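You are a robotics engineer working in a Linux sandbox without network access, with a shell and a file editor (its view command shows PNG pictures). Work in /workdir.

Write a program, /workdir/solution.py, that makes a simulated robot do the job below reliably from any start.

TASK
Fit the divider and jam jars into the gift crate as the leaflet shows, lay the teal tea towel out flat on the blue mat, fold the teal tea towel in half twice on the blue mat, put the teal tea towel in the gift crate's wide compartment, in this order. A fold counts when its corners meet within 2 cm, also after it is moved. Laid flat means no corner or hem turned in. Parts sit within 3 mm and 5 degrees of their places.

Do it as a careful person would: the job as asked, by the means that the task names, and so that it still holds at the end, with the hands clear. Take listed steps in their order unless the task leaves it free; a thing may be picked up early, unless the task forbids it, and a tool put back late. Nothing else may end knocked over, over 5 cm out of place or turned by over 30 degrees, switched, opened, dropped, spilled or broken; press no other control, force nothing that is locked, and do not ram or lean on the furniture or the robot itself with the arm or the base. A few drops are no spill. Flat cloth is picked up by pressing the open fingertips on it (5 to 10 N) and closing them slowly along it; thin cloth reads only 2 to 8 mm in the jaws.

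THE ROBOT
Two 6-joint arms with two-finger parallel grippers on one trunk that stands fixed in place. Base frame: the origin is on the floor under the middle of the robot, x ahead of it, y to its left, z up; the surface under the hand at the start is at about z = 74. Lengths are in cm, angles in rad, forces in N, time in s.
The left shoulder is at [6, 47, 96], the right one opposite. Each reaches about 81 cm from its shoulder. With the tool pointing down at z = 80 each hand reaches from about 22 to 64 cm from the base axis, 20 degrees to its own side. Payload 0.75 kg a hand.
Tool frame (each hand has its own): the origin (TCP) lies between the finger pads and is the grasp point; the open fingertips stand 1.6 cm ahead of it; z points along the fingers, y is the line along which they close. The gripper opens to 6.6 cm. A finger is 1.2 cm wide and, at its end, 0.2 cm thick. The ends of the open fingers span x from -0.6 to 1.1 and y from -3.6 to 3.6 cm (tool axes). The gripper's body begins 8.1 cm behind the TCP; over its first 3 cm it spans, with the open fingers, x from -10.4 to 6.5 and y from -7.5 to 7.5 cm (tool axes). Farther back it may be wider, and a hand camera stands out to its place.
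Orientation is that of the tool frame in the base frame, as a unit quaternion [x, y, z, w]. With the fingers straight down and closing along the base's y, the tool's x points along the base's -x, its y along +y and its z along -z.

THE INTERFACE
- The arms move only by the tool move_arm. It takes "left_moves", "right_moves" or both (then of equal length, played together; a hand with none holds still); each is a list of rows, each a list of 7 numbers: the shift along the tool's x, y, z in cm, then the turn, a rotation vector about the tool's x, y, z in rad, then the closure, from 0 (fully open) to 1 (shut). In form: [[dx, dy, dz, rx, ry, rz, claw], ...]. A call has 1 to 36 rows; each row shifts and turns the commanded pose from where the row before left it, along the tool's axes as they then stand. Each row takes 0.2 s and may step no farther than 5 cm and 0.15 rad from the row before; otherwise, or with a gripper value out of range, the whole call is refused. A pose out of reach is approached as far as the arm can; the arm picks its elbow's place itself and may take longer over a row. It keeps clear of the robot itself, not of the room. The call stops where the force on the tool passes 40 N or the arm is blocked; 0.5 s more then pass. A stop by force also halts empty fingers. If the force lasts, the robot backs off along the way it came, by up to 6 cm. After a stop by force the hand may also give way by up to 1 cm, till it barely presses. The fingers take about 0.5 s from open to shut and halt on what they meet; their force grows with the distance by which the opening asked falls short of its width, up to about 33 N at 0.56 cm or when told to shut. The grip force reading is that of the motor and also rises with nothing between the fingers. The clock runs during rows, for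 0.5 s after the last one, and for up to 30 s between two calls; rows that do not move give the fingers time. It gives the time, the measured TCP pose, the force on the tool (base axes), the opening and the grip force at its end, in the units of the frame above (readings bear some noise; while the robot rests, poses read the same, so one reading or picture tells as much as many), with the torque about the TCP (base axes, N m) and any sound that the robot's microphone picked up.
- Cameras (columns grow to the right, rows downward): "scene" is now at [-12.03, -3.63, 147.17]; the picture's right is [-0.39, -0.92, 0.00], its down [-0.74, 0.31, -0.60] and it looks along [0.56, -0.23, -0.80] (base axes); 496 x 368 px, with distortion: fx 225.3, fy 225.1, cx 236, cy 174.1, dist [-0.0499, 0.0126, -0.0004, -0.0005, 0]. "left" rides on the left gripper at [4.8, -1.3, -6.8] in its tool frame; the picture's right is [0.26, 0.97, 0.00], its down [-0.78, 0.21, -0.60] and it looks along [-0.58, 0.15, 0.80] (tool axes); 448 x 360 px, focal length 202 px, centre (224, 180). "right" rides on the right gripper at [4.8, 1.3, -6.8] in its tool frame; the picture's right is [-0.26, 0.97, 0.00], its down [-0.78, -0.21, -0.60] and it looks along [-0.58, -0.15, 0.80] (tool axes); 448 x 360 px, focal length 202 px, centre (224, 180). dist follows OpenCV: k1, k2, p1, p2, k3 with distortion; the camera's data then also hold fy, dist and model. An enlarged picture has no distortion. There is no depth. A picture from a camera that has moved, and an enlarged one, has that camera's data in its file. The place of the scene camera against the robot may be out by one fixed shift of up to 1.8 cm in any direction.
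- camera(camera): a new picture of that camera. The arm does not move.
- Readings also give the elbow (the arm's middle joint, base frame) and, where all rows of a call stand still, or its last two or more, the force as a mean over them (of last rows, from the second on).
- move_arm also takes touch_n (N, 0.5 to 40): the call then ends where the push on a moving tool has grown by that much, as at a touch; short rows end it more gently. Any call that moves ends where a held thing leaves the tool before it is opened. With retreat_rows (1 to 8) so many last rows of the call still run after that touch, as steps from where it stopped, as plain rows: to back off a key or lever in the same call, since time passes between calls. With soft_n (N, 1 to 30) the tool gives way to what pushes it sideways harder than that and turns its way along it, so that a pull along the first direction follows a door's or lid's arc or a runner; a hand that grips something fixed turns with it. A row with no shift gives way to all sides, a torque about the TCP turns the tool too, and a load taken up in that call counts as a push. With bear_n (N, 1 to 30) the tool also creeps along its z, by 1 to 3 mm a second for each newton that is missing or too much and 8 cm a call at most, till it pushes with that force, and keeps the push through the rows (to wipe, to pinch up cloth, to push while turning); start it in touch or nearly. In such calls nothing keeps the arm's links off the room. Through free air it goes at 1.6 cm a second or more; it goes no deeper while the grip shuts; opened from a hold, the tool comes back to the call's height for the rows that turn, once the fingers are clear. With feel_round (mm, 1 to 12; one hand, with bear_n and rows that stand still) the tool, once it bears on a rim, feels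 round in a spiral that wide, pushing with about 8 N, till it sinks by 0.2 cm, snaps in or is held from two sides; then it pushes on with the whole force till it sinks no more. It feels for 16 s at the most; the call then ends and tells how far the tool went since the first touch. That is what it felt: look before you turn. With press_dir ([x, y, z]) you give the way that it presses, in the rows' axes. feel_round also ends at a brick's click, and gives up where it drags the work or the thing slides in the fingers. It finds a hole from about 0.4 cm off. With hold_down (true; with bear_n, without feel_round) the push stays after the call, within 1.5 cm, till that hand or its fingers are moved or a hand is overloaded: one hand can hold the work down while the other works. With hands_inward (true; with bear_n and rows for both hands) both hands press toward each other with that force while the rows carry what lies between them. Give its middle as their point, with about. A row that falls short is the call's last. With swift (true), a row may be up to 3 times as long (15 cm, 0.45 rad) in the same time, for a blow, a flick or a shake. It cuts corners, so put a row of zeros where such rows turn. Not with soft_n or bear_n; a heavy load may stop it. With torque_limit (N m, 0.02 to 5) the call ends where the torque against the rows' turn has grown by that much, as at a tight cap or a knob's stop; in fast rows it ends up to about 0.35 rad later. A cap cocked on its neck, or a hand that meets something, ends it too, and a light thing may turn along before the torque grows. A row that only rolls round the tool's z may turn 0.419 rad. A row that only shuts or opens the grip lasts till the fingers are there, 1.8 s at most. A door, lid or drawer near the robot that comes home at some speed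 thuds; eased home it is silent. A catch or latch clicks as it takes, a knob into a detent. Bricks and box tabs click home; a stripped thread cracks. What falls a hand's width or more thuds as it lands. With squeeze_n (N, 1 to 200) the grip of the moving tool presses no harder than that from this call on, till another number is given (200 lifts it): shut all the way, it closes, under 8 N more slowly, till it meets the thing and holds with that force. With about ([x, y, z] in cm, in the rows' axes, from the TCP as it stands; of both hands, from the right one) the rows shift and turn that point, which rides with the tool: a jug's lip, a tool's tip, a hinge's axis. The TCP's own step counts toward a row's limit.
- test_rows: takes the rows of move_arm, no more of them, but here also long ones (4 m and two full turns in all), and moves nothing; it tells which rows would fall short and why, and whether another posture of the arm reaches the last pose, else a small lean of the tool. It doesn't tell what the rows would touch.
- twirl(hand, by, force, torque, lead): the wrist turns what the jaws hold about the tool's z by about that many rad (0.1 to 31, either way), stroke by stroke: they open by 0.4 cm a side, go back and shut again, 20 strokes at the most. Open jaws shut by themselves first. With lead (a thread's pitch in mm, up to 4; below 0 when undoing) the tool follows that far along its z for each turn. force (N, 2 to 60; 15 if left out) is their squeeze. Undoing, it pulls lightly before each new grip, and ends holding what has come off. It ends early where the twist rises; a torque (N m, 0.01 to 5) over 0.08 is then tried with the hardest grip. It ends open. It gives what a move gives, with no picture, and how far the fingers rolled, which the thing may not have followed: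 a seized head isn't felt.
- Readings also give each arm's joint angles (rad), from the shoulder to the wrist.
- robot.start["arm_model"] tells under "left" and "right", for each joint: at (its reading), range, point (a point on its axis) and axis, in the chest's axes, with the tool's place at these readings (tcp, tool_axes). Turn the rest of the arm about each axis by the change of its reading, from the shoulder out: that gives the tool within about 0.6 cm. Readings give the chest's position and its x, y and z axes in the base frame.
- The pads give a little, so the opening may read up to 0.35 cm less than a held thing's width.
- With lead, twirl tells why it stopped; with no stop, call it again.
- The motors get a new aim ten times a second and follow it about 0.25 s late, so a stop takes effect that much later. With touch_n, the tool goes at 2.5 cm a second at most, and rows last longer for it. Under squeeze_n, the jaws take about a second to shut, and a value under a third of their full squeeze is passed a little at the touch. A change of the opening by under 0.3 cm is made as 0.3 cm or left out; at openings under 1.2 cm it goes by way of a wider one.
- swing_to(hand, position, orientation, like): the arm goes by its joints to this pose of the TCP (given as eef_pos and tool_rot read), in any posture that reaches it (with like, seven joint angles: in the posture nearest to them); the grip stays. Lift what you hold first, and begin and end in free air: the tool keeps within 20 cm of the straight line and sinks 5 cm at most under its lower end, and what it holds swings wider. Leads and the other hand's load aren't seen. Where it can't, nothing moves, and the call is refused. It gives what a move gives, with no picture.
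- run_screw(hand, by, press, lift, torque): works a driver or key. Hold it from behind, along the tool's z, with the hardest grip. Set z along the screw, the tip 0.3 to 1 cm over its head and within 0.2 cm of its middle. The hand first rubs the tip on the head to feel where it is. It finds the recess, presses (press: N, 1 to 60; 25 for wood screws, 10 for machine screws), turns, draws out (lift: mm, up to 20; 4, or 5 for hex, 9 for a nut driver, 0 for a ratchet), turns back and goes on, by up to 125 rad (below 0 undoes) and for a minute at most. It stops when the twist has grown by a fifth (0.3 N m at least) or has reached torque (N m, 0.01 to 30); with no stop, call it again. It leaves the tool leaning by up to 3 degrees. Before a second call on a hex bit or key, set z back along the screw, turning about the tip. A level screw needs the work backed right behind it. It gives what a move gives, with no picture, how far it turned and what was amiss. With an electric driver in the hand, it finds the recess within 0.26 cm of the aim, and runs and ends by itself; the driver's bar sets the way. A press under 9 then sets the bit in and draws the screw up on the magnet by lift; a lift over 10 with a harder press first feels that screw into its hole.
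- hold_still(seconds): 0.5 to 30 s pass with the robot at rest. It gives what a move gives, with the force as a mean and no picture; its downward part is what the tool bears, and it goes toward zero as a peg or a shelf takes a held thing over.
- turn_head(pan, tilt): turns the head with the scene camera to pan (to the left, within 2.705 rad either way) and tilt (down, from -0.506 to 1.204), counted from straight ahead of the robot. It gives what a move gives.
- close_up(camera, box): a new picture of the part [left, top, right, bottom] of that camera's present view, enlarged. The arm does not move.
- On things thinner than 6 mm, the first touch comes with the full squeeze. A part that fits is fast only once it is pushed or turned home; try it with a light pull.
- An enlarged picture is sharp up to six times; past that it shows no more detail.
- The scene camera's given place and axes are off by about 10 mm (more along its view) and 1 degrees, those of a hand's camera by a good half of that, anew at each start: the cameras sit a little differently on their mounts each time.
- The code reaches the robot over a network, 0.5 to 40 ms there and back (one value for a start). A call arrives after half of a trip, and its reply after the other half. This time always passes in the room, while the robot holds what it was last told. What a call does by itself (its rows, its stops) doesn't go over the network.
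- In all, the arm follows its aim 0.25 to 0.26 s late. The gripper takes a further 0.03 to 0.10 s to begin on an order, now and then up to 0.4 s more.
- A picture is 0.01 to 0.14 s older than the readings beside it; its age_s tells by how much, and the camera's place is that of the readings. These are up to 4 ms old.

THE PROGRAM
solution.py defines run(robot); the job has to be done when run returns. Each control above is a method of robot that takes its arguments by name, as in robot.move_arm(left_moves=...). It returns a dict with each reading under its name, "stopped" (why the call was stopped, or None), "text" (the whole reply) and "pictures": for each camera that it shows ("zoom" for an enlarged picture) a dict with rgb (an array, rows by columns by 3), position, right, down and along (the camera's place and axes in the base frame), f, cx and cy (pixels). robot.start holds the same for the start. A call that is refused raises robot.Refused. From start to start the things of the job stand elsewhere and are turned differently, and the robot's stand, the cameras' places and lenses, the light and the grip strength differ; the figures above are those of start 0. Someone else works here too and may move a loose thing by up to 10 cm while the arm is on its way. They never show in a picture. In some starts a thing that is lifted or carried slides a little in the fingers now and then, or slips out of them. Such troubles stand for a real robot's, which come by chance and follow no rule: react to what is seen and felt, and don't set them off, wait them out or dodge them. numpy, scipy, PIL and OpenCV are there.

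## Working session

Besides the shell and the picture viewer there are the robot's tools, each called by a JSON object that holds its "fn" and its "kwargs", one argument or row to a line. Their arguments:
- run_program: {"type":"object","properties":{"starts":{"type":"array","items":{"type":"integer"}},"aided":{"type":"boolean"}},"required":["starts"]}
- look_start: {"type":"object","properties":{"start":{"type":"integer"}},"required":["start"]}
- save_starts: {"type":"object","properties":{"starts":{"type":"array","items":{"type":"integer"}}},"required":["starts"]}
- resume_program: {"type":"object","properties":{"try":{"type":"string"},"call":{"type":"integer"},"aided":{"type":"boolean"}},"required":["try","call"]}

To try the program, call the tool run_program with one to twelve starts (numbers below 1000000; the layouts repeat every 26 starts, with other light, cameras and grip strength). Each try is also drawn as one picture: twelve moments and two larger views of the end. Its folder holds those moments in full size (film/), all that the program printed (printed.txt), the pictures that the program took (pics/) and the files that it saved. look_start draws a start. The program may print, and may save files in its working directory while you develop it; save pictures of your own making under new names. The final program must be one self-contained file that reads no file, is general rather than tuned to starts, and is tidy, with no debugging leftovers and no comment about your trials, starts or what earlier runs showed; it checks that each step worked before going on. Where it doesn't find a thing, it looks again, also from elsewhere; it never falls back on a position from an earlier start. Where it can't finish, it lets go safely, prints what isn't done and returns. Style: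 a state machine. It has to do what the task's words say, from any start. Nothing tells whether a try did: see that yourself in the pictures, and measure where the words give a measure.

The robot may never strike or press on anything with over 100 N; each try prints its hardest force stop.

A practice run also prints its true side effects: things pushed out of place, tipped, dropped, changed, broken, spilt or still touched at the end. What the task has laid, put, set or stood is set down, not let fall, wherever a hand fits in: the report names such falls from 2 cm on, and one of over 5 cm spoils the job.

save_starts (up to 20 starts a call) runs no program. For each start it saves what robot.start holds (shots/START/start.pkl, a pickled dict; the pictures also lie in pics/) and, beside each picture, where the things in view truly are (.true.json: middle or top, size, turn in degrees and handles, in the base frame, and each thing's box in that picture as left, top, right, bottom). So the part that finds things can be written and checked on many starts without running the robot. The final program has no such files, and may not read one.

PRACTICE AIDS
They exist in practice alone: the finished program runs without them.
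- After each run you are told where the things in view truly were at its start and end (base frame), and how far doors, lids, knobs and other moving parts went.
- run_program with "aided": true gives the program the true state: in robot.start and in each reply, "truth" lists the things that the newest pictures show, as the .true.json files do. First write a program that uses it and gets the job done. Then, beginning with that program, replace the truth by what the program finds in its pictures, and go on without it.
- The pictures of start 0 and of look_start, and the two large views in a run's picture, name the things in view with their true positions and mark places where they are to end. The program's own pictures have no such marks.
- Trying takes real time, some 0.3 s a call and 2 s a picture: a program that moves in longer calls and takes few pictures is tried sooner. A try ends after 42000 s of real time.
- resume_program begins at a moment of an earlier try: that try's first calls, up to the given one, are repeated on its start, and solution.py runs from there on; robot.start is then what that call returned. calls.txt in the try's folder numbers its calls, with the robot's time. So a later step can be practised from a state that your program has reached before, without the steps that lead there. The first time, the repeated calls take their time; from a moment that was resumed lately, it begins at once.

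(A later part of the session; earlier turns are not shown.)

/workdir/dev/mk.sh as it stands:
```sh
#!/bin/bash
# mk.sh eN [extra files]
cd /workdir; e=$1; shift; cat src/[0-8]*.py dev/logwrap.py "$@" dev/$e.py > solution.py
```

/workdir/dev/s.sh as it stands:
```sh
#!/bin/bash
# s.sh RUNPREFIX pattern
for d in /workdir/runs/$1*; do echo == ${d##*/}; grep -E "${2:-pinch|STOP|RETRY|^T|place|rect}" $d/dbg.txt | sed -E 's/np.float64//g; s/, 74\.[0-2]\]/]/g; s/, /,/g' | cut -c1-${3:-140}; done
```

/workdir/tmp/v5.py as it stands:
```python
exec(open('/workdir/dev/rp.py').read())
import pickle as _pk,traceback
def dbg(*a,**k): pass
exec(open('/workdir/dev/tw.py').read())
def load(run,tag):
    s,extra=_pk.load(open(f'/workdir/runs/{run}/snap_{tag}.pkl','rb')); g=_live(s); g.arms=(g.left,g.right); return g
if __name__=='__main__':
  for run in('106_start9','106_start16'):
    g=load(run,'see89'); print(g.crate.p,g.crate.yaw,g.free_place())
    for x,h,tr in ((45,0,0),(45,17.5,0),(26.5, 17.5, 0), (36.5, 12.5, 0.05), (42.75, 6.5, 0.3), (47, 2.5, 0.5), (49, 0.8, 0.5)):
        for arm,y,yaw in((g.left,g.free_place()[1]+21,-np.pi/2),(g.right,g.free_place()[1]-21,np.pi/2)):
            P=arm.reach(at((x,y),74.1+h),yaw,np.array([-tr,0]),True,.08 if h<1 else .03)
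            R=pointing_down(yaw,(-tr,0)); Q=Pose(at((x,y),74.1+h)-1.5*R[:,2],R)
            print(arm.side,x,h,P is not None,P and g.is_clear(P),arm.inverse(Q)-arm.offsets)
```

```bash
cd /workdir && bash dev/mk.sh e57 dev/tw.py && df -h . | tail -1 && cat src/40_crate_vision.py src/50_packer.py dev/e51.py
```

```text
/dev/vda        252G  3.1G   79G   4% /


# ---------------------------------------------------------------- edge models

class Edges:
    """Points on a thing's edges, each with its tangent, the way to its inner side and the colour that side gains."""

    def __init__(self, parts, channels=lambda rgb: rgb):
        self.points, self.tangents, self.normals, self.colours = (np.concatenate(c) for c in zip(*parts))
        self.channels = channels

    @staticmethod
    def line(a, b, normal, colour, count=45):
        return (np.linspace(a, b, count), *(np.tile(v, (count, 1)) for v in (unit(np.subtract(b, a)), normal, colour)))

    @staticmethod
    def arc(centre, radius, outward, colour, angles=np.arange(0, 2 * np.pi, np.pi / 12)):
        spokes = at(along(angles).T, 0)
        return centre + radius * spokes, np.cross(UP, spokes), outward * spokes, np.tile(colour, (len(angles), 1))

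    def best_of(self, view, poses, gap):
        """The one of these poses at which the colours `gap` cm to either side of the edges differ the most."""
        image = self.channels(cv2.GaussianBlur(view.rgb, (0, 0), 1.0))
        inner, outer = (view.project(np.array([pose(self.points + d * self.normals) for pose in poses]))
                        for d in (gap, -gap))
        gain = np.sum((view.sample(image, inner) - view.sample(image, outer)) * self.colours, axis=-1)
        return poses[np.sum(np.tanh(gain / 50) * view.sees(inner) * view.sees(outer), axis=1).argmax()]

    def match(self, view, pose, reach):
        """For the points in view: the strongest edge within `reach` pixels, the way across it, and its strength."""
        pixels = view.project(pose(self.points))
        tangent, normal = (view.project(pose(self.points + 0.05 * v)) - pixels for v in (self.tangents, self.normals))
        way = across(unit(tangent).T).T
        way *= np.sign(np.sum(way * normal, axis=1))[:, None]
        steps = np.arange(-reach - 1, reach + 1.01, 0.5)
        track = pixels[:, None] + steps[:, None] * way[:, None]
        profile = view.sample(self.channels(cv2.GaussianBlur(view.rgb, (0, 0), 0.7)), track)
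        gain = np.einsum("nsc,nc->ns", profile[:, 2:] - profile[:, :-2], self.colours)
        best = np.clip((gain * np.exp(-0.5 * (steps[1:-1] / reach) ** 2)).argmax(axis=1), 1, len(steps) - 4)
        before, peak, after = (gain[np.arange(len(best)), best + k] for k in (-1, 0, 1))
        shift = steps[best + 1] + 0.25 * np.clip((after - before) / (2 * peak - before - after + 1e-9), -2, 2)
        seen = view.sees(track).all(axis=1) & (view.pose.inv()(pose(self.points))[:, 2] > 2)
        return self.points[seen], (pixels + shift[:, None] * way)[seen], way[seen], peak[seen]

    def fit(self, view, pose_of, spread, reaches):
        """The pose pose_of(x), x within about `spread` of zero, that fits best, and the share of the edges found."""
        x = np.zeros(len(spread))
        for reach in reaches:
            points, pixels, way, strength = self.match(view, pose_of(x), reach)
            weight = (strength > 8) * reach / np.sqrt(10 + len(points) / 10)

            def errors(x):
                return np.sum((view.project(pose_of(x)(points)) - pixels) * way, axis=1)

            def misfit(x):
                e = errors(x) * 3 / reach
                return np.r_[2 * weight * np.sign(e) * np.sqrt(np.log1p(e * e)), x / spread]

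            x = least_squares(misfit, x, x_scale=spread, max_nfev=10).x
        return pose_of(x), np.sum((weight > 0) & (np.abs(errors(x)) < 1)) / max(len(points), 0.1 * len(self.points))


def level_pose(xy, yaw):
    return Pose(at(xy, TABLE_Z), rot_z(yaw))


def hue_of(rgb):
    """Hue (rad), saturation and value."""
    hue, saturation, value = np.moveaxis(cv2.cvtColor(rgb, cv2.COLOR_RGB2HSV), -1, 0)
    return np.radians(hue), saturation, value


def has_colour(rgb, hue, spread, saturation):
    h, s, v = hue_of(rgb)
    return (np.abs(wrap(h - np.radians(hue))) < np.radians(spread)) & (s > saturation) & (v > 50)


# ---------------------------------------------------------------- the crate, in its own frame: x leads from rack to wide compartment

CRATE_HALF = np.array([14.75, 14.2])
CRATE_WALL, CRATE_FLOOR, CRATE_RIM = 0.7, 0.6, 4.2
RACK_TOP, RACK_EDGE = 2.6, -8.3
POCKET_RADIUS = 2.4
POCKETS = np.array([[-11.15, 5.3 * k] for k in range(-2, 3)])
SLOT_X = -7.6
WIDE_X = 3.55
DIVIDER = np.array([1.2, 26.8, 4.8])
LID_RADIUS, JAR_HEIGHT = 2.06, 6.8
LID_TOP, DIVIDER_TOP = CRATE_FLOOR + JAR_HEIGHT, CRATE_FLOOR + DIVIDER[2]
WOOD = (40, 19, 0.22)
DARK_WOOD = (14, 9, 0.4)
LID_COLOURS = {"red": lambda r, g, b: r - np.maximum(g, b) - 2 * np.abs(g - b),
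               "yellow": lambda r, g, b: g - b - 1.5 * np.abs(r - g),
               "green": lambda r, g, b: g - np.maximum(r, b),
               "purple": lambda r, g, b: 2 * np.minimum(b - r, r - g),
               "pink": lambda r, g, b: 1.5 * (np.minimum(r, b) - g) - 4 * np.maximum(b - r - 5, 0)}


def likeness(rgb, colour):
    return np.maximum(LID_COLOURS[colour](*np.moveaxis(rgb, -1, 0)), -20)


def crate_edges():
    parts = [Edges.line([RACK_EDGE, -12, RACK_TOP], [RACK_EDGE, 12, RACK_TOP], [-1, 0, 0], (1, 1, 0))]
    parts += [Edges.arc(at(pocket, RACK_TOP), POCKET_RADIUS, 1, (1, 1, 0)) for pocket in POCKETS]
    for out in np.array([[1, 0], [0, 1], [-1, 0], [0, -1]]):
        for inset, side, colour in ((0, -1, (1, 1, -1)), (CRATE_WALL, 1, (1, 1, 0))):
            middle, half = out * (CRATE_HALF - inset), across(out) * (CRATE_HALF - 1.2)
            parts.append(Edges.line(at(middle - half, CRATE_RIM), at(middle + half, CRATE_RIM), at(side * out, 0), colour))
    return Edges(parts)


CRATE_EDGES = crate_edges()


def crate_outline(view):
    """The crate's rough middle and turn (but for quarter turns) from the patch of wood that it makes."""
    pitch = 0.5
    points = plan_points((48.0, -10.0), (32, 70), pitch)
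    top = view.sample(view.rgb, view.project(at(points, TABLE_Z + CRATE_RIM / 2)))
    wood = closed(opened(has_colour(top, *WOOD), 1), 2)
    labels, count = ndimage.label(opened(ndimage.binary_fill_holes(wood), 1.2 / pitch))
    for k in range(count):
        middle, size, angle = cv2.minAreaRect(points[labels == k + 1].astype(np.float32))
        if 25 < min(size) and max(size) < 40:
            return np.array(middle), np.radians(angle)
    return None


def fit_crate(view, middle, yaws, reach, least):
    """The crate's pose within `reach` cm of `middle`; None if less than the share `least` of its edges shows."""
    poses = [level_pose(xy, yaw) for xy in plan_points(middle, (reach, reach), reach / 4).reshape(-1, 2) for yaw in yaws]
    crate = CRATE_EDGES.best_of(view, poses, 0.1 + reach / 8)

    def pose_of(x):
        return view.pose.nudged(x[3:]) @ view.pose.inv() @ crate.nudged(np.r_[0, 0, x[2], x[:2], 0])

    pose, share = CRATE_EDGES.fit(view, pose_of, np.array([0.3, 0.3, 0.02] + [0.003] * 3 + [0.12] * 3), (4, 3, 2, 2))
    fit_crate.share = share  # DBG
    return pose if share > least else None


def cylinder(radius, low, high):
    ring = radius * along(np.arange(12) * np.pi / 6).T
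    return np.r_[at(ring, low), at(ring, high)]


JAR_BODY = cylinder(2.45, -JAR_HEIGHT, 0.1)
DIVIDER_BODY = np.array([[x, y, z] for x in (-0.7, 0.7) for y in (-13.4, 13.4) for z in (-DIVIDER[2], 0.1)])


def fit_lid(view, colour, lid, reach, spread_z):
    """The pose of the lid's top face, within `reach` cm of the given one; None if it is not there."""
    away = heading(-lid.inv()(view.pose.p))
    edges = Edges([Edges.arc(np.zeros(3), LID_RADIUS, -1, (1,), away + np.linspace(-1.6, 1.6, 40))],
                  lambda rgb: likeness(rgb, colour)[..., None])
    shifts = plan_points((0, 0), (reach, reach), 0.12).reshape(-1, 2)
    lid = edges.best_of(view, [lid @ Pose(at(xy, 0)) for xy in shifts], 0.15)
    pose, share = edges.fit(view, lambda x: lid @ Pose(x), np.array([0.3, 0.3, spread_z]), (4, 2, 2))
    face = view.sample(view.rgb, view.project(pose(at(plan_points((0, 0), (1.2, 1.2), 0.3), 0))))
    fit_lid.share = share  # DBG
    return pose if share > 0.65 and likeness(face, colour).mean() > 15 else None


def spot_filter(image, radius):
    return cv2.GaussianBlur(image, (0, 0), 0.55 * radius) - cv2.GaussianBlur(image, (0, 0), 1.2 * radius)


def find_lids(view, crate):
    """The lid of each jar that stands upright in or near the crate."""
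    pitch = 0.25
    points = plan_points(crate.p[:2], (28, 28), pitch)
    top = view.sample(view.rgb, view.project(at(points, TABLE_Z + LID_TOP)))
    lids, free = {}, np.ones(points.shape[:2])
    for colour in LID_COLOURS:
        score = spot_filter(likeness(top, colour), LID_RADIUS / pitch) * free
        xy = points[np.unravel_index(score.argmax(), score.shape)]
        lid = fit_lid(view, colour, Pose(at(xy, TABLE_Z + LID_TOP), crate.R), 1.5, 0.03)
        if lid:
            lids[colour] = lid
            free *= np.linalg.norm(points - lid.p[:2], axis=-1) > 2.5
    return lids


def shows_divider(view, pose):
    pixels = view.project(pose(np.linspace([0, -12.5, 0], [0, 12.5, 0], 50)))
    face = view.sample(cv2.GaussianBlur(view.rgb, (0, 0), 1.0), pixels[:, None])
    hue, saturation, _ = hue_of(face)
    seen = view.sees(pixels)
    shows_divider.dbg = np.degrees(wrap(hue[seen, 0])), saturation[seen, 0]  # DBG
    return np.sum(seen & (np.abs(wrap(hue[:, 0] - 0.2)) < 0.25) & (saturation[:, 0] > 0.12)) > max(0.7 * seen.sum(), 10)


def find_divider(view, crate):
    """The divider where it stands on its edge in or near the crate."""
    points = plan_points(crate.p[:2], (28, 28), 0.25)
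    top = view.sample(view.rgb, view.project(at(points, TABLE_Z + DIVIDER_TOP)))
    labels, count = ndimage.label(opened(has_colour(top, *DARK_WOOD), 1))
    if not count:
        return None
    patch = points[labels == np.argmax(np.bincount(labels.ravel())[1:]) + 1]
    middle, yaw = patch.mean(axis=0), heading(np.linalg.eigh(np.cov(patch.T))[1][:, 0])
    yaw = crate.yaw + wrap(2 * (yaw - crate.yaw)) / 2
    middle = middle + unit((crate.p - view.pose.p)[:2])
    poses = [level_pose(middle, yaw + a) @ Pose([x, y, DIVIDER_TOP]) for x in np.arange(-2.4, 2.5, 0.2)
             for y in np.arange(-3, 3.1, 0.5) for a in np.linspace(-0.2, 0.2, 17)]
    eye, parts = poses[len(poses) // 2].inv()(view.pose.p), []
    for side in (-1, 1):
        x, y = side * DIVIDER[:2] / 2
        face_shows = side * (eye[0] - x) > 0
        parts += [Edges.line([x, -0.98 * y, 0], [x, 0.98 * y, 0], [-side, 0, 0], (0.6, 0.6, 0.6) if face_shows else (1, -2, 1)),
                  Edges.line([-0.3, y, 0], [0.3, y, 0], [0, -side, 0], (1, -2, 1), 4)]
    edges = Edges(parts)
    pose, share = edges.fit(view, edges.best_of(view, poses, 0.2).nudged, np.array([1e-3, 1e-3, 0.02, 0.3, 0.5, 0.03]),
                            (4, 3, 2, 2))
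    find_divider.share = share  # DBG
    return pose if share > 0.4 and shows_divider(view, pose) else None


def read_leaflet(view):
    """The lids' colours in the order of POCKETS, from a drawing of the filled rack; None if there is none in view."""
    images = [likeness(view.rgb, colour) for colour in LID_COLOURS]
    score = np.max([spot_filter(image, 4) for image in images], axis=0)
    peaks = np.argwhere(score == ndimage.maximum_filter(score, 7))
    spots = peaks[np.argsort(-score[tuple(peaks.T)])[:120], ::-1].astype(float)
    wood, best, plan = has_colour(view.rgb, *WOOD).astype(np.float32), 5.0, None
    for first, last in itertools.combinations(spots, 2):
        step = (last - first) / 4
        gaps = np.linalg.norm(np.linspace(first, last, 5)[:, None] - spots, axis=-1)
        if not 6 < np.linalg.norm(step) < 30 or gaps.min(axis=1).max() > 0.25 * np.linalg.norm(step):
            continue
        row = spots[gaps.argmin(axis=1)]
        votes = np.array([view.sample(image, row) for image in images]).T
        places, order = linear_sum_assignment(-votes)
        left, right = (view.sample(wood, row[1:4] + side * 2.5 * across(step)).mean() for side in (1, -1))
        if votes[places, order].min() > best and abs(left - right) > 0.6:
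            best, plan = votes[places, order].min(), [list(LID_COLOURS)[k] for k in order[::1 if left > right else -1]]
    return plan


# ---------------------------------------------------------------- divider and jars

GRIP_DEPTH = 1.5
JAR_WIDTH, JAR_LIFT = 4.3, 8.0
DIVIDER_TILT = -0.15


def divider_pose(x, y, foot, tilt):
    """The divider's top face when the middle of its foot is at this height and this far from its place."""
    return Pose([SLOT_X + x, y, foot], rot_y(tilt)) @ Pose(DIVIDER[2] * UP)


class Packer(Rig):
    """Fits the parts into the crate with the right hand. Their poses (top faces) are kept in the crate's frame."""

    def __init__(self, robot):
        super().__init__(robot)
        self.plan = self.crate = self.divider = self.held = self.origin = None
        self.lids, self.divider_fitted = {}, False

    # -- looking

    def read_plan(self):
        self.park(self.right)
        for y in (-15, -40, 10, 35):
            self.plan = read_leaflet(self.survey(self.mat + [30, y], (5, 30), (TABLE_Z, TABLE_Z + 22)))
            if self.plan:
                return
        raise Retry("the leaflet could not be read")

    def survey_crate(self):
        self.park(self.right)
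        outline = crate_outline(self.survey((48, -20), (28, 55)))
        if outline is None:
            raise Retry("the crate is not in view")
        middle, yaw = outline
        yaws = yaw + np.arange(4) * np.pi / 2
        if self.crate:
            yaws = yaws[np.abs(wrap(yaws - self.crate.yaw)) < np.pi / 4]
        view = self.survey(middle, (22, 22), (TABLE_Z, TABLE_Z + LID_TOP))
        crate = fit_crate(view, middle, np.add.outer(yaws, np.linspace(-0.06, 0.06, 5)).ravel(), 1.6, 0.35)
        if crate is None:
            raise Retry("the crate could not be made out")
        lids = find_lids(view, crate)
        divider = crate @ self.divider if self.divider_fitted else find_divider(view, crate)
        self.crate, self.divider = crate, divider and crate.inv() @ divider
        self.lids = {colour: crate.inv() @ lid for colour, lid in lids.items()}
        if not self.sight_crate(view):
            self.crate = None
            raise Retry("the crate could not be made out")
        self.lids = {colour: self.crate.inv() @ lid for colour, lid in lids.items()}

    def sight_crate(self, view):
        """Corrects the crate's pose from a picture; one from the hand makes it right for the arm's present posture."""
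        for lid in self.lids.values():
            view.hide((self.crate @ lid)(JAR_BODY))
        if self.divider:
            view.hide((self.crate @ self.divider)(DIVIDER_BODY))
        crate = fit_crate(view, self.crate.p[:2], self.crate.yaw + np.array([-0.015, 0, 0.015]), 0.8, 0.6)
        dbg('crate', '%.2f' % fit_crate.share, crate and crate.p - self.crate.p, keep=fit_crate.share < 0.7 and (view, self.crate))  # DBG
        self.crate = crate or self.crate
        return crate is not None

    def place_of(self, colour):
        return Pose(at(POCKETS[self.plan.index(colour)], LID_TOP))

    def loose_jars(self):
        """The jars that are not in their pockets, the one nearest to the rack first; those not seen come last."""
        loose = [c for c in self.plan if c not in self.lids or dist(self.lids[c].p, self.place_of(c).p) > 0.8]
        return sorted(loose, key=lambda c: self.lids[c].p[0] if c in self.lids else np.inf)

    # -- holding

    def grasp_for(self, places, turns):
        """The tool's pose against a part's top face that best reaches it at all these places; the fingers close
        across the crate, turned from that by one of `turns`."""
        options = []
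        for yaw, lean in itertools.product(np.add.outer([-np.pi / 2, np.pi / 2], turns).ravel(), np.arange(-0.4, 0.41, 0.05)):
            R = pointing_down(yaw, lean * along(yaw))
            grasp = Pose(-GRIP_DEPTH * UP - FINGERTIP * R[:, 2], R)
            margin = min(self.right.margin(self.crate @ place @ grasp) for place in places)
            options.append((min(margin, 0.25) - 0.5 * abs(lean) - 0.1 * abs(np.cos(yaw)) + 0.01 * margin, margin, grasp))
        _, margin, grasp = max(options, key=lambda option: option[0] - 10 * (option[1] < 0.02))
        if margin < 0.02:
            raise Retry("a part is out of reach")
        return grasp

    def approach(self, pose, opening):
        self.go(self.right, pose.raised(12), pose.raised(4), opening=opening)
        return self.look(self.right)

    def take(self, part, grasp, width):
        """Grips the part whose top face is at this pose."""
        arm = self.right
        stopped = self.go(arm, (part @ grasp).raised(1.2), step=1.2) or self.go(arm, part @ grasp, step=0.6)
        if not stopped:
            self.grip([arm], 0)
        dbg('take', arm.width, arm.pose.p - arm.goal.p, stopped)  # DBG
        if stopped or abs(arm.width - width) > 0.35:
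            self.let_go(width + 1.2)
            raise Retry("the grip missed")
        self.held, self.origin = arm.pose.inv() @ part, self.crate.inv() @ part

    @property
    def carried(self):
        """The held part's pose in the crate's frame."""
        return self.crate.inv() @ self.right.pose @ self.held

    def check_hold(self):
        if self.right.width < 0.5:
            dbg('SLIP', self.carried.p)  # DBG
            self.held = None
            raise Retry("a part slipped out of the fingers")

    def carry(self, *places, **options):
        """Takes the held part through these poses."""
        self.go(self.right, *(self.crate @ place @ self.held.inv() for place in places), **options)
        self.check_hold()

    def lift(self, top):
        self.carry(Pose(at(self.carried.p, top), self.carried.R), step=1.2)

    def sweep(self, place, way):
        """Slides the held part to this pose, pushing on along `way` for as long as friction holds it back."""
        for extra in (0.3, 0.6, 0.9, 1.2):
            self.carry(place.shifted(np.multiply(way, extra)), step=0.15, free=False)
            if (self.carried.p - place.p) @ way > -0.05:
                break
        dbg('sweep', extra, self.carried([0, 0, -4.8]) - [SLOT_X, 0, 0])  # DBG

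    def seat(self, force, lowest):
        """Presses the held part down for as long as it sinks, or to about `lowest`; gives its top's height."""
        for _ in range(8):
            before = self.carried.p[2]
            self.press(self.right, force, np.zeros((8, 3)), [0] * 8)
            self.check_hold()
            if self.carried.p[2] > before - 0.1 or self.carried.p[2] < lowest:
                break
        return self.carried.p[2]

    def ease_off(self, height):
        self.jump(self.right, self.right.pose.raised(height))

    def let_go(self, opening):
        self.grip([self.right], opening, count=3, wait=1)
        self.held = None
        self.ease_off(0.8)
        self.go(self.right, self.right.pose.raised(6), step=1.5)

    def put_back(self):
        """Sets the held part down where it was taken from; the divider goes in askew, to clear the walls."""
        place = self.origin.nudged([0, 0, 0.2 * (self.right.width < 2), 0, 0, 0])
        self.lift(place.p[2] + JAR_LIFT)
        self.carry(place.raised(JAR_LIFT), place.raised(1), step=1.5)
        self.seat(4, place.p[2] - 0.2)
        self.let_go(self.right.width + 1.2)

    # -- the divider

    def insert_divider(self, side):
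        """Lands the divider on the nearer posts, slides one end to its wall so that the other clears the rim,
        and sweeps the low edge across until it catches in both slots."""
        self.lift(DIVIDER_TOP + 6.4)
        self.carry(divider_pose(0.75, -0.15 * side, 6.5, DIVIDER_TILT), step=1.0)
        self.divider = self.carried
        self.sight_crate(self.look(self.right))
        self.carry(divider_pose(0.75, -0.15 * side, 4.7, DIVIDER_TILT), step=0.4)
        posts = self.seat(5, DIVIDER_TOP + 2) - DIVIDER[2]
        dbg('landed', self.carried([0, 0, -4.8]) - [SLOT_X, 0, 0])  # DBG
        self.ease_off(0.2)
        self.sweep(divider_pose(0.7, 0.2 * side, posts - 0.4, DIVIDER_TILT), [0, side, 0])
        posts = min(posts, self.carried.p[2] - DIVIDER[2])
        self.carry(divider_pose(0.6, 0, posts - 0.4, DIVIDER_TILT), step=0.15, free=False)
        self.sweep(divider_pose(-0.25, 0, posts - 0.6, DIVIDER_TILT), [-1, 0, 0])
        self.carry(divider_pose(-0.4, 0, posts - 1.0, 0), divider_pose(-0.15, 0, posts - 1.4, 0), step=0.15, free=False)
        seated = self.seat(5, DIVIDER_TOP - 0.3) < DIVIDER_TOP + 0.7
        dbg('seated', seated, self.carried.p)  # DBG
        if not seated:
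            self.ease_off(0.5)
        return seated

    def fit_divider(self):
        grasp = self.grasp_for([self.divider, divider_pose(0, 0, CRATE_FLOOR, 0), divider_pose(0, 0, 7, DIVIDER_TILT)], [0.0])
        view = self.approach(self.crate @ self.divider @ grasp, 3.2)
        if not shows_divider(view, self.crate @ self.divider) or not self.sight_crate(view):
            raise Retry("the divider is not where it was")
        self.take(self.crate @ self.divider, grasp, DIVIDER[0] - 0.1)
        self.held = Pose(self.held.p * [1, 0, 1], grasp.R.T)
        if not any(self.insert_divider(side) for side in (1, -1) * 2):
            raise Retry("the divider does not go into its slots")
        self.let_go(2.6)

    # -- the jars

    def sight_jar(self, colour):
        """Looks where the jar sits in the fingers and where the crate is."""
        view = self.look(self.right)
        lid = fit_lid(view, colour, self.right.pose @ self.held, 0.6, 0.15)
        dbg('held', lid and (self.right.pose.inv() @ lid).p, '%.2f' % fit_lid.share, keep=lid is None and (view, self.crate))  # DBG
        if lid is None:
            raise Retry("the jar does not show in the fingers")
        self.held = self.right.pose.inv() @ lid
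        view.hide(lid(JAR_BODY))
        return self.sight_crate(view)

    def insert_jar(self, colour, aim):
        """Lowers the jar onto its pocket and presses lightly; if it stays on the rim it is lifted again."""
        self.carry(aim.raised(3.6), step=1.0)
        self.sight_jar(colour)
        self.carry(aim.raised(2.8), step=0.4)
        self.carry(aim.raised(1.7), step=0.3, free=False)
        dbg('over', self.carried([0, 0, -6.8]) - at(self.place_of(colour).p, 0.6))  # DBG
        seated = self.seat(3, LID_TOP) < LID_TOP + 0.6
        if not seated:
            self.ease_off(0.6)
            self.lift(LID_TOP + 4.4)
        dbg('jar', seated)  # DBG
        return seated

    def fit_jar(self, colour):
        place, lid = self.place_of(colour), self.lids.pop(colour)
        grasp = self.grasp_for([pose.raised(h) for pose in (lid, place) for h in (0, JAR_LIFT)], np.linspace(-0.6, 0.6, 5))
        lid = fit_lid(self.approach(self.crate @ lid @ grasp, 5.8), colour, self.crate @ lid, 0.9, 0.1)
        if lid is None:
            raise Retry(f"the {colour} jar is not where it was")
        self.take(lid, grasp, JAR_WIDTH)
        self.lift(LID_TOP + JAR_LIFT)
        self.carry(place.raised(JAR_LIFT), step=2.5)
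        self.sight_jar(colour)
        offsets = [(0, 0), (0, 0), (0.14, 0), (-0.14, 0), (0, 0.14), (0, -0.14)]
        if not any(self.insert_jar(colour, place.shifted(at(offset, 0))) for offset in offsets):
            raise Retry(f"the {colour} jar does not go into its pocket")
        self.lids[colour] = place
        self.let_go(5.3)
def run(robot):
    r=_Log(robot); g=Packer(r); g.park(opening=6.6); g.aim_head(-0.05)
    for a in g.arms: g.calibrate(a); g.park(a)
    g.recentre(); g.read_plan(); dbg(g.plan)
    for k in range(8):
        try:
            g.survey_crate(); dbg('SURVEY',r.n,g.divider and (g.divider.p,g.divider.yaw),{c:l.p[:2] for c,l in g.lids.items()})
            if not g.divider_fitted:
                if not g.divider: print('no divider'); break
                g.divider_fitted=abs(g.divider.p[0]-SLOT_X)<.4 and abs(g.divider.yaw)<.03
            if not g.divider_fitted: g.fit_divider(); continue
            todo=g.loose_jars()
            if not todo: print('DONE',r.n); break
            if todo[0] not in g.lids: print('missing',todo); break
            for c in todo:
                if c in g.lids: dbg(c); g.fit_jar(c)
        except Retry as e:
            print('RETRY',r.n,e); dbg('RETRY',r.n,e)
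            if g.held: g.put_back()
```

{"fn": "run_program", "kwargs": {
  "starts": [6,9,10,16],
  "aided": true
}}

```text
start 6: the program ran to its end; ended at 192 s after 112 calls; force stops 0; side effects: none; picture: runs/109_start6/film.png
truly, at the start (base frame, cm): crate divider middle [43.1, -50.1, 77.0], turned 58.0 degrees; strawberry jam jar middle [45.6, -37.7, 78.0], turned 58.0 degrees; quince jam jar middle [38.5, -40.9, 78.0], turned 58.0 degrees; gooseberry jam jar middle [53.2, -42.6, 78.0], turned 58.0 degrees; rhubarb jam jar middle [53.3, -50.4, 78.0], turned 58.0 degrees; blackberry jam jar middle [45.9, -45.6, 78.0], turned 58.0 degrees; teal tea towel middle [46.9, 21.2, 75.5], its own corners [[56.6, 5.7, 74.1], [67.7, 18.8, 74.1], [27.4, 21.1, 74.1], [35.4, 11.0, 74.1]], 37% lying open; blue mat top [45.0, -7.0, 74.0], turned -90.0 degrees; gift crate's wide compartment top [46.3, -45.0, 74.6], turned 58.0 degrees; gift crate middle [44.4, -48.0, 76.1], turned 58.0 degrees
truly, at the end (base frame, cm): crate divider middle [43.1, -50.1, 77.0], turned 58.0 degrees; strawberry jam jar middle [45.6, -37.7, 78.0], turned 58.0 degrees; quince jam jar middle [38.5, -40.9, 78.0], turned 58.0 degrees; gooseberry jam jar middle [53.2, -42.6, 78.0], turned 58.0 degrees; rhubarb jam jar middle [53.3, -50.4, 78.0], turned 58.0 degrees; blackberry jam jar middle [45.9, -45.6, 78.0], turned 58.0 degrees; teal tea towel middle [37.9, -3.2, 74.2], its own corners [[30.7, 19.8, 74.1], [30.2, 19.0, 74.2], [32.1, -26.2, 74.1], [28.5, -25.4, 74.1]], 51% lying open; blue mat top [45.0, -7.0, 74.0], turned -90.0 degrees; gift crate's wide compartment top [46.3, -45.0, 74.6], turned 58.0 degrees; gift crate middle [44.4, -48.0, 76.1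], turned 58.0 degrees

start 9: the program ran to its end; ended at 189 s after 113 calls; force stops 0; side effects: none; picture: runs/109_start9/film.png
truly, at the start (base frame, cm): crate divider middle [49.2, -46.9, 77.0], turned 24.0 degrees; strawberry jam jar middle [58.2, -38.0, 78.0], turned 24.0 degrees; quince jam jar middle [50.5, -36.7, 78.0], turned 24.0 degrees; gooseberry jam jar middle [61.8, -46.2, 78.0], turned 24.0 degrees; rhubarb jam jar middle [57.6, -52.8, 78.0], turned 24.0 degrees; blackberry jam jar middle [54.1, -44.8, 78.0], turned 24.0 degrees; teal tea towel middle [41.4, 19.9, 75.4], its own corners [[53.7, 6.3, 74.1], [62.3, 21.1, 74.1], [22.2, 16.3, 74.1], [31.5, 7.5, 74.1]], 37% lying open; blue mat top [45.0, -7.0, 74.0], turned -90.0 degrees; gift crate's wide compartment top [54.8, -44.5, 74.6], turned 24.0 degrees; gift crate middle [51.5, -45.9, 76.1], turned 24.0 degrees
truly, at the end (base frame, cm): crate divider middle [49.2, -46.9, 77.0], turned 24.0 degrees; strawberry jam jar middle [58.2, -38.0, 78.0], turned 24.0 degrees; quince jam jar middle [50.5, -36.7, 78.0], turned 24.0 degrees; gooseberry jam jar middle [61.8, -46.2, 78.0], turned 24.0 degrees; rhubarb jam jar middle [57.6, -52.8, 78.0], turned 24.0 degrees; blackberry jam jar middle [54.1, -44.8, 78.0], turned 24.0 degrees; teal tea towel middle [37.7, -2.4, 74.2], its own corners [[29.9, 20.4, 74.1], [29.9, 20.2, 74.3], [30.1, -25.0, 74.2], [30.4, -25.0, 74.1]], 51% lying open; blue mat top [45.0, -7.0, 74.0], turned -90.0 degrees; gift crate's wide compartment top [54.8, -44.5, 74.6], turned 24.0 degrees; gift crate middle [51.5, -45.9, 76.1], turned 24.0 degrees

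start 10: the program ran to its end; ended at 193 s after 112 calls; force stops 0; side effects: none; picture: runs/109_start10/film.png
truly, at the start (base frame, cm): crate divider middle [47.2, -48.4, 77.0], turned 140.0 degrees; strawberry jam jar middle [35.3, -44.3, 78.0], turned 140.0 degrees; quince jam jar middle [37.5, -51.7, 78.0], turned 140.0 degrees; gooseberry jam jar middle [41.1, -37.4, 78.0], turned 140.0 degrees; rhubarb jam jar middle [48.8, -38.3, 78.0], turned 140.0 degrees; blackberry jam jar middle [43.2, -45.0, 78.0], turned 140.0 degrees; teal tea towel middle [44.0, 22.9, 75.5], its own corners [[47.5, 5.0, 74.1], [62.6, 13.2, 74.1], [25.8, 29.9, 74.1], [29.7, 17.5, 74.1]], 37% lying open; blue mat top [45.0, -7.0, 74.0], turned -90.0 degrees; gift crate's wide compartment top [42.6, -44.5, 74.6], turned 140.0 degrees; gift crate middle [45.3, -46.8, 76.1], turned 140.0 degrees
truly, at the end (base frame, cm): crate divider middle [47.2, -48.4, 77.0], turned 140.0 degrees; strawberry jam jar middle [35.3, -44.3, 78.0], turned 140.0 degrees; quince jam jar middle [37.5, -51.7, 78.0], turned 140.0 degrees; gooseberry jam jar middle [41.1, -37.4, 78.0], turned 140.0 degrees; rhubarb jam jar middle [48.8, -38.3, 78.0], turned 140.0 degrees; blackberry jam jar middle [43.2, -45.0, 78.0], turned 140.0 degrees; teal tea towel middle [37.5, -1.9, 74.2], its own corners [[29.9, 20.6, 74.1], [29.5, 20.2, 74.1], [31.9, -25.0, 74.2], [28.4, -24.3, 74.1]], 52% lying open; blue mat top [45.0, -7.0, 74.0], turned -90.0 degrees; gift crate's wide compartment top [42.6, -44.5, 74.6], turned 140.0 degrees; gift crate middle [45.3, -46.8, 76.1], turned 140.0 degrees

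start 16: the program ran to its end; ended at 151 s after 93 calls; force stops 0; side effects: none; picture: runs/109_start16/film.png
truly, at the start (base frame, cm): crate divider middle [47.0, -41.7, 77.0], turned -99.0 degrees; strawberry jam jar middle [49.7, -54.1, 78.0], turned -99.0 degrees; quince jam jar middle [54.9, -48.3, 78.0], turned -99.0 degrees; gooseberry jam jar middle [40.8, -52.7, 78.0], turned -99.0 degrees; rhubarb jam jar middle [37.5, -45.7, 78.0], turned -99.0 degrees; blackberry jam jar middle [46.2, -47.0, 78.0], turned -99.0 degrees; teal tea towel middle [42.2, 23.7, 75.5], its own corners [[54.1, 9.9, 74.1], [63.2, 24.4, 74.1], [23.0, 20.7, 74.1], [32.5, 12.0, 74.1]], 37% lying open; blue mat top [40.0, -2.0, 74.0], turned -90.0 degrees; gift crate's wide compartment top [46.1, -47.7, 74.6], turned -99.0 degrees; gift crate middle [46.6, -44.2, 76.1], turned -99.0 degrees
truly, at the end (base frame, cm): crate divider middle [47.0, -41.7, 77.0], turned -99.0 degrees; strawberry jam jar middle [49.7, -54.1, 78.0], turned -99.0 degrees; quince jam jar middle [54.9, -48.3, 78.0], turned -99.0 degrees; gooseberry jam jar middle [40.8, -52.7, 78.0], turned -99.0 degrees; rhubarb jam jar middle [37.5, -45.7, 78.0], turned -99.0 degrees; blackberry jam jar middle [46.2, -47.0, 78.0], turned -99.0 degrees; teal tea towel middle [42.9, -2.8, 74.1], its own corners [[59.8, 19.5, 74.1], [26.2, 20.1, 74.1], [26.8, -25.1, 74.1], [59.8, -25.4, 74.1]], 99% lying open; blue mat top [40.0, -2.0, 74.0], turned -90.0 degrees; gift crate's wide compartment top [46.1, -47.7, 74.6], turned -99.0 degrees; gift crate middle [46.6, -44.2, 76.1], turned -99.0 degrees
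RETRY the towel is out of reach
```

```bash
cd /workdir && python3 tmp/v6.py | tail -12; bash dev/s.sh 109 'STOP|RETRY|^T.*(flat|strip)|rect' 200
```

```text
106_start10 80 6 l outer-up -0.009 z 0.50 -> -0.015 z 0.35 yaw 1.5 drag 0.9 len 33.4 | r outer-up -0.003 z 0.85 -> -0.008 z 0.40 yaw 1.6 drag 4.7 len 31.4 |
106_start16 80 6 l outer-up -0.006 z 0.59 -> 0.031 z 0.43 yaw 1.5 drag -0.3 len 33.4 | r outer-up 0.006 z 1.41 -> 0.037 z 0.18 yaw 1.5 drag 0.8 len 29.0 |
106_start6 80 6 l outer-up 0.002 z 0.44 -> 0.009 z 0.10 yaw 1.5 drag 1.7 len 33.0 | r outer-up -0.005 z 0.35 -> -0.004 z 0.17 yaw 1.6 drag 0.6 len 33.3 |
106_start9 80 6 l outer-up -0.008 z 0.40 -> -0.000 z 0.13 yaw 1.5 drag 1.5 len 33.4 | r outer-up 0.006 z 1.05 -> 0.017 z 0.25 yaw 1.6 drag 0.9 len 32.3 |
107_start10 80 4 l outer-up -0.004 z 0.89 -> -0.028 z 0.32 yaw 1.5 drag 0.1 len 32.8 | r outer-up 0.002 z 1.38 -> 0.008 z 0.33 yaw 1.6 drag 5.0 len 31.7 |
107_start16 80 4 l outer-up -0.002 z 1.20 -> 0.038 z 0.36 yaw 1.4 drag 0.0 len 32.6 | r outer-up 0.001 z 1.23 -> 0.038 z 0.25 yaw 1.6 drag 0.4 len 32.1 |
107_start6 80 4 l outer-up 0.004 z 0.62 -> 0.001 z 0.13 yaw 1.5 drag 1.4 len 33.5 | r outer-up -0.002 z 0.49 -> -0.003 z 0.35 yaw 1.5 drag 5.8 len 31.1 |
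107_start9 80 4 l outer-up 0.001 z 0.66 -> -0.000 z 0.11 yaw 1.5 drag 1.5 len 33.6 | r outer-up 0.010 z 1.04 -> 0.015 z 0.30 yaw 1.6 drag 6.8 len 27.1 |
109_start10 84 4 l outer-up -0.005 z 0.84 -> -0.040 z 0.29 yaw 1.5 drag 0.5 len 33.1 | r outer-up 0.001 z 1.06 -> -0.016 z 0.31 yaw 1.6 drag 2.4 len 33.2 |
109_start16 84 4 l outer-up 0.000 z 0.47 -> -0.018 z 0.32 yaw 1.5 drag 2.3 len 33.6 | r outer-up 0.004 z 1.02 -> -0.018 z 0.12 yaw 1.6 drag 2.3 len 33.0 |
109_start6 84 4 l outer-up 0.001 z 0.58 -> -0.029 z 0.15 yaw 1.5 drag 0.4 len 32.9 | r outer-up 0.005 z 0.97 -> -0.024 z 0.32 yaw 1.6 drag 2.4 len 33.0 |
109_start9 84 4 l outer-up -0.003 z 0.46 -> -0.023 z 0.24 yaw 1.5 drag 2.1 len 33.4 | r outer-up 0.001 z 0.53 -> -0.009 z 0.28 yaw 1.6 drag 3.9 len 32.2 |
== 109_start10
  rect [44.49 22.12] 2.77 [38.99 17.01] flaw 6.53 31.39
  rect [42.43 18.57] 0.3 [38.89 25.98] flaw 11.96 24.32
T 93 flat w 6.0 6.0 top 75.0 open 0.97 [[59.5,18.0],[26.4,18.2],[29.2,-27.0],[62.4,-25.5]] gaps []
  rect [43.46 -3.89] 1.62 [45.12 32.67] flaw 1.46
T 112 strip w 2.49 2.52 top 75.7 open 0.52 [[29.9,20.6],[29.5,20.2],[31.9,-25.0],[28.4,-24.3]] gaps [0.6,3.6]
  rect [37.34 -2.17] 1.55 [45.31 17.09] flaw 1.60
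== 109_start16
  rect [42.58 22.8 ] -2.92 [38.86 14.64] flaw 7.61 33.27
  rect [42.83 18.94] 0.3 [40.06 22.66] flaw 6.76 17.71
T 93 flat w 6.0 5.97 top 74.9 open 0.99 [[59.8,19.5],[26.2,20.1],[26.8,-25.1],[59.8,-25.4]] gaps []
  rect [41.84 -2.78] 1.56 [45.36 33.31] flaw 0.90
RETRY the towel is out of reach
== 109_start6
  rect [47.64 20.29] -3.07 [39.08 14.9 ] flaw 7.58 31.91
  rect [47.04 16.21] 0.14 [40.98 21.84] flaw 6.90 18.34
T 93 flat w 6.01 5.97 top 75.1 open 0.97 [[60.1,16.9],[27.2,17.2],[29.3,-28.1],[62.3,-26.9]] gaps []
  rect [43.72 -4.98] 1.6 [45.12 32.81] flaw 1.32
T 112 strip w 2.54 2.48 top 75.7 open 0.51 [[30.7,19.8],[30.2,19.0],[32.1,-26.2],[28.5,-25.4]] gaps [0.9,3.7]
  rect [37.58 -3.34] 1.53 [45.4  17.32] flaw 1.60
== 109_start9
  rect [43.08 18.68] -3.11 [38.52 16.93] flaw 8.45 30.98
  rect [41.42 17.39] 0.5 [38.98 20.91] flaw 8.13 16.42
T 93 flat w 6.02 5.98 top 75.3 open 0.99 [[62.0,18.9],[28.6,17.6],[30.7,-27.5],[62.9,-25.8]] gaps []
  rect [45.74 -4.46] 1.6 [45.22 33.14] flaw 1.05
STOP stopped in row 18 (right hand): the held thing left the tool; the commanded pose is now the measured one [1.01,1.33]
T 113 strip w 2.48 2.45 top 75.6 open 0.51 [[29.9,20.4],[29.9,20.2,74.3],[30.1,-25.0],[30.4,-25.0]] gaps [0.3,0.3]
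  rect [38.1  -2.59] 1.57 [45.33 17.52] flaw 0.57
```

```bash
cd /workdir && cat dev/tv.py dev/hv.py; python3 dev/tv.py 109 4 0.8; bash dev/s.sh 109 'pinch|^T' 200 | head -60
```

```text
"""tv.py RUNPREFIX [cols] [scale]: plan views kept by see()"""
exec(open('/workdir/dev/rp.py').read())
ims=[]
for run in sorted(glob.glob('/workdir/runs/%s_*'%sys.argv[1]),key=lambda r:int(r.split('start')[1].split('_')[0])):
    for tag,k in kept(run):
        if 'rect' not in tag: continue
        top,p0,out,oc=k; px=lambda p:((np.array(p)[...,:2]-p0)/.15)[...,::-1]
        im=dots(top,px(out),(255,0,0),0)
        if oc is not None:
            for c,col in zip(oc,((255,0,0),(255,255,0),(0,255,0),(255,0,255))): im=dots(im,px(c),col,2)
        im=np.ascontiguousarray(im[::-1,::-1]); cv2.putText(im,run.split('start')[1],(3,14),0,.5,(0,0,0),2); ims.append(im)
if len(sys.argv)>4: ims=eval('ims[%s]'%sys.argv[4])
sheet(ims,int(sys.argv[2]) if len(sys.argv)>2 else 4,float(sys.argv[3]) if len(sys.argv)>3 else .8)
"""hv.py RUNPREFIX [cols] [scale] [slice]: pictures kept by dbg_hand"""
exec(open('/workdir/dev/rp.py').read())
ims=[]
for run in sorted(glob.glob('/workdir/runs/%s*'%sys.argv[1])):
    row=[]
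    for tag,k in kept(run):
        if 'hand' not in tag: continue
        im=np.ascontiguousarray(np.hstack(k)); cv2.putText(im,run.split('start')[1]+' %d'%len(row)+tag[6:],(3,14),0,.5,(0,0,255),2); row.append(im)
    ims+=eval('row[%s]'%sys.argv[4]) if len(sys.argv)>4 else row
sheet(ims,int(sys.argv[2]) if len(sys.argv)>2 else 3,float(sys.argv[3]) if len(sys.argv)>3 else .7)
== 109_start10
T 48 look w 6.6 6.6 top 79.3 open 0.37 [[47.5,5.0],[62.6,13.2],[25.8,29.9],[29.7,17.5]] gaps [13.0]
pinch left 0.24 [ 0.25 -0.84  0.13] lean 0.01
T 62 look w 5.55 6.6 top 78.5 open 0.55 [[48.4,4.4],[62.4,13.4],[23.7,30.6],[31.1,-0.5]] gaps []
pinch right 0.24 [ 0.79 -0.18  0.03] lean 0.14
pinch left 0.24 [-0.25 -0.71  0.17] lean 0.30
T 77 hang w 0.24 0.24 top 106.6 open 0.09 box [[24.4,21.0,103.2],[23.3,21.4,104.5],[22.1,-24.9,101.3],[24.3,-24.5,103.3]] [[24.4,21.0,103.2],[24.7,19.7,76.7],[22.4,-24.3,76.3],[24.3,-24.5,103.3]] gaps
T 79 laid w 0.24 0.24 top 76.4 open 0.89 [[56.0,20.9],[25.9,19.9],[26.8,-25.0],[56.4,-24.5]] gaps []
T 93 flat w 6.0 6.0 top 75.0 open 0.97 [[59.5,18.0],[26.4,18.2],[29.2,-27.0],[62.4,-25.5]] gaps []
pinch left 0.27 [ 0.35 -0.15  0.17] lean 0.00
pinch right 0.27 [0.12 0.26 0.16] lean 0.00
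T 105 hang w 0.27 0.24 top 93.1 open 0.09 box [[24.6,20.7,79.9],[23.6,20.5,79.6],[24.0,-25.0,78.3],[24.6,-25.0,81.4]] [[24.3,21.0,76.6],[24.2,20.3,76.4],[24.0,-25.0,78.3],[24.3,-24.3,74.7]] gaps [0.7,
T 107 down w 0.27 0.24 top 76.3 open 0.51 [[29.9,20.6],[29.5,20.2],[31.9,-25.0],[28.4,-24.3]] gaps [0.6,3.6]
T 112 strip w 2.49 2.52 top 75.7 open 0.52 [[29.9,20.6],[29.5,20.2],[31.9,-25.0],[28.4,-24.3]] gaps [0.6,3.6]
== 109_start16
T 48 look w 6.6 6.6 top 79.4 open 0.37 [[54.1,9.9],[63.2,24.4],[23.0,20.7],[32.5,12.0]] gaps [12.9]
pinch left 0.25 [ 0.45 -0.78  0.11] lean 0.01
T 62 look w 5.54 6.6 top 78.7 open 0.54 [[56.0,9.2],[62.8,24.7],[21.6,21.0],[33.0,-1.5]] gaps []
pinch right 0.36 [ 0.91 -0.14  0.09] lean 0.12
pinch left 0.25 [-0.07 -0.46  0.14] lean 0.28
T 77 hang w 0.23 0.22 top 106.5 open 0.1 box [[23.6,21.3,103.4],[21.5,20.6,81.6],[20.8,-24.7,101.7],[23.4,-24.3,103.3]] [[23.6,21.3,103.4],[22.2,20.5,76.7],[21.5,-24.3,76.9],[23.4,-24.3,103.3]] gaps [
T 79 laid w 0.24 0.22 top 76.6 open 0.89 [[54.2,20.9],[23.9,20.1],[24.5,-24.9],[54.2,-24.4]] gaps []
T 93 flat w 6.0 5.97 top 74.9 open 0.99 [[59.8,19.5],[26.2,20.1],[26.8,-25.1],[59.8,-25.4]] gaps []
== 109_start6
T 48 look w 6.6 6.6 top 79.3 open 0.37 [[56.6,5.7],[67.7,18.8],[27.4,21.1],[35.4,11.0]] gaps [12.9]
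pinch left 0.23 [ 0.37 -0.85  0.16] lean 0.01
T 62 look w 5.54 6.6 top 78.6 open 0.54 [[58.0,5.0],[67.4,19.1],[25.7,21.8],[36.2,-3.5]] gaps []
pinch right 0.23 [ 1.1  -0.07  0.17] lean 0.10
pinch left 0.23 [-0.21 -0.57  0.09] lean 0.44
T 77 hang w 0.23 0.23 top 106.6 open 0.1 box [[24.5,18.9,103.4],[23.5,19.2,104.5],[22.4,-26.6,101.9],[25.2,-26.0,103.6]] [[24.5,18.9,103.4],[24.5,17.9,76.7],[22.7,-26.5,77.0],[25.2,-26.0,103.6]] gaps 
T 79 laid w 0.23 0.23 top 76.5 open 0.91 [[56.7,18.8],[26.8,18.7],[26.9,-26.3],[57.0,-25.8]] gaps []
T 93 flat w 6.01 5.97 top 75.1 open 0.97 [[60.1,16.9],[27.2,17.2],[29.3,-28.1],[62.3,-26.9]] gaps []
pinch left 0.43 [ 0.64 -0.75  0.21] lean 0.00
pinch right 0.26 [0.03 0.21 0.14] lean 0.00
T 105 hang w 0.23 0.26 top 93.2 open 0.08 box [[25.3,19.8,76.8],[24.7,19.5,91.5],[23.9,-26.4,78.0],[24.8,-26.4,81.1]] [[25.3,19.8,76.8],[25.1,18.9,76.4],[23.9,-26.4,78.0],[24.8,-25.6,74.4]] gaps [1.0,
T 107 down w 0.23 0.26 top 76.2 open 0.51 [[30.7,19.8],[30.2,19.0],[32.1,-26.2],[28.5,-25.4]] gaps [0.9,3.7]
T 112 strip w 2.54 2.48 top 75.7 open 0.51 [[30.7,19.8],[30.2,19.0],[32.1,-26.2],[28.5,-25.4]] gaps [0.9,3.7]
== 109_start9
T 48 look w 6.61 6.61 top 79.3 open 0.37 [[53.7,6.3],[62.3,21.1],[22.2,16.3],[31.5,7.5]] gaps [12.8]
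pinch left 0.24 [ 0.36 -1.08  0.22] lean 0.01
T 62 look w 5.49 6.61 top 79.0 open 0.48 [[53.7,6.3],[62.3,21.1],[21.9,17.0],[32.1,-1.0]] gaps []
pinch right 0.24 [ 0.81 -0.31  0.15] lean 0.12
pinch left 0.32 [-0.17 -0.53  0.15] lean 0.32
T 77 hang w 0.21 0.24 top 106.5 open 0.1 box [[24.0,20.2,103.3],[21.9,18.9,93.4],[21.9,-26.0,101.6],[24.2,-25.2,103.5]] [[24.0,20.2,103.3],[23.2,19.3,76.8],[22.4,-25.6,76.6],[24.2,-25.2,103.5]] gaps [
T 79 laid w 0.21 0.24 top 76.1 open 0.91 [[56.1,20.0],[26.5,19.3],[26.8,-25.8],[56.4,-25.2]] gaps []
T 93 flat w 6.02 5.98 top 75.3 open 0.99 [[62.0,18.9],[28.6,17.6],[30.7,-27.5],[62.9,-25.8]] gaps []
pinch left 0.24 [ 0.24 -0.34  0.19] lean 0.00
pinch right 0.24 [0.92 0.38 0.16] lean 0.00
T 106 hang w 0.24 0.24 top 93.0 open 0.09 box [[24.4,20.5,79.3],[24.0,20.6,77.7],[23.5,-25.0,76.4],[24.9,-25.0,81.4]] [[24.0,20.7,76.0],[23.9,20.3,76.0],[23.5,-25.0,76.4],[24.0,-24.7,76.7]] gaps [0.4,
T 108 down w 0.24 0.24 top 76.3 open 0.5 [[29.8,20.4],[29.9,20.2,74.3],[30.1,-25.0],[30.4,-25.0]] gaps [0.3,0.3]
T 113 strip w 2.48 2.45 top 75.6 open 0.51 [[29.9,20.4],[29.9,20.2,74.3],[30.1,-25.0],[30.4,-25.0]] gaps [0.3,0.3]
```

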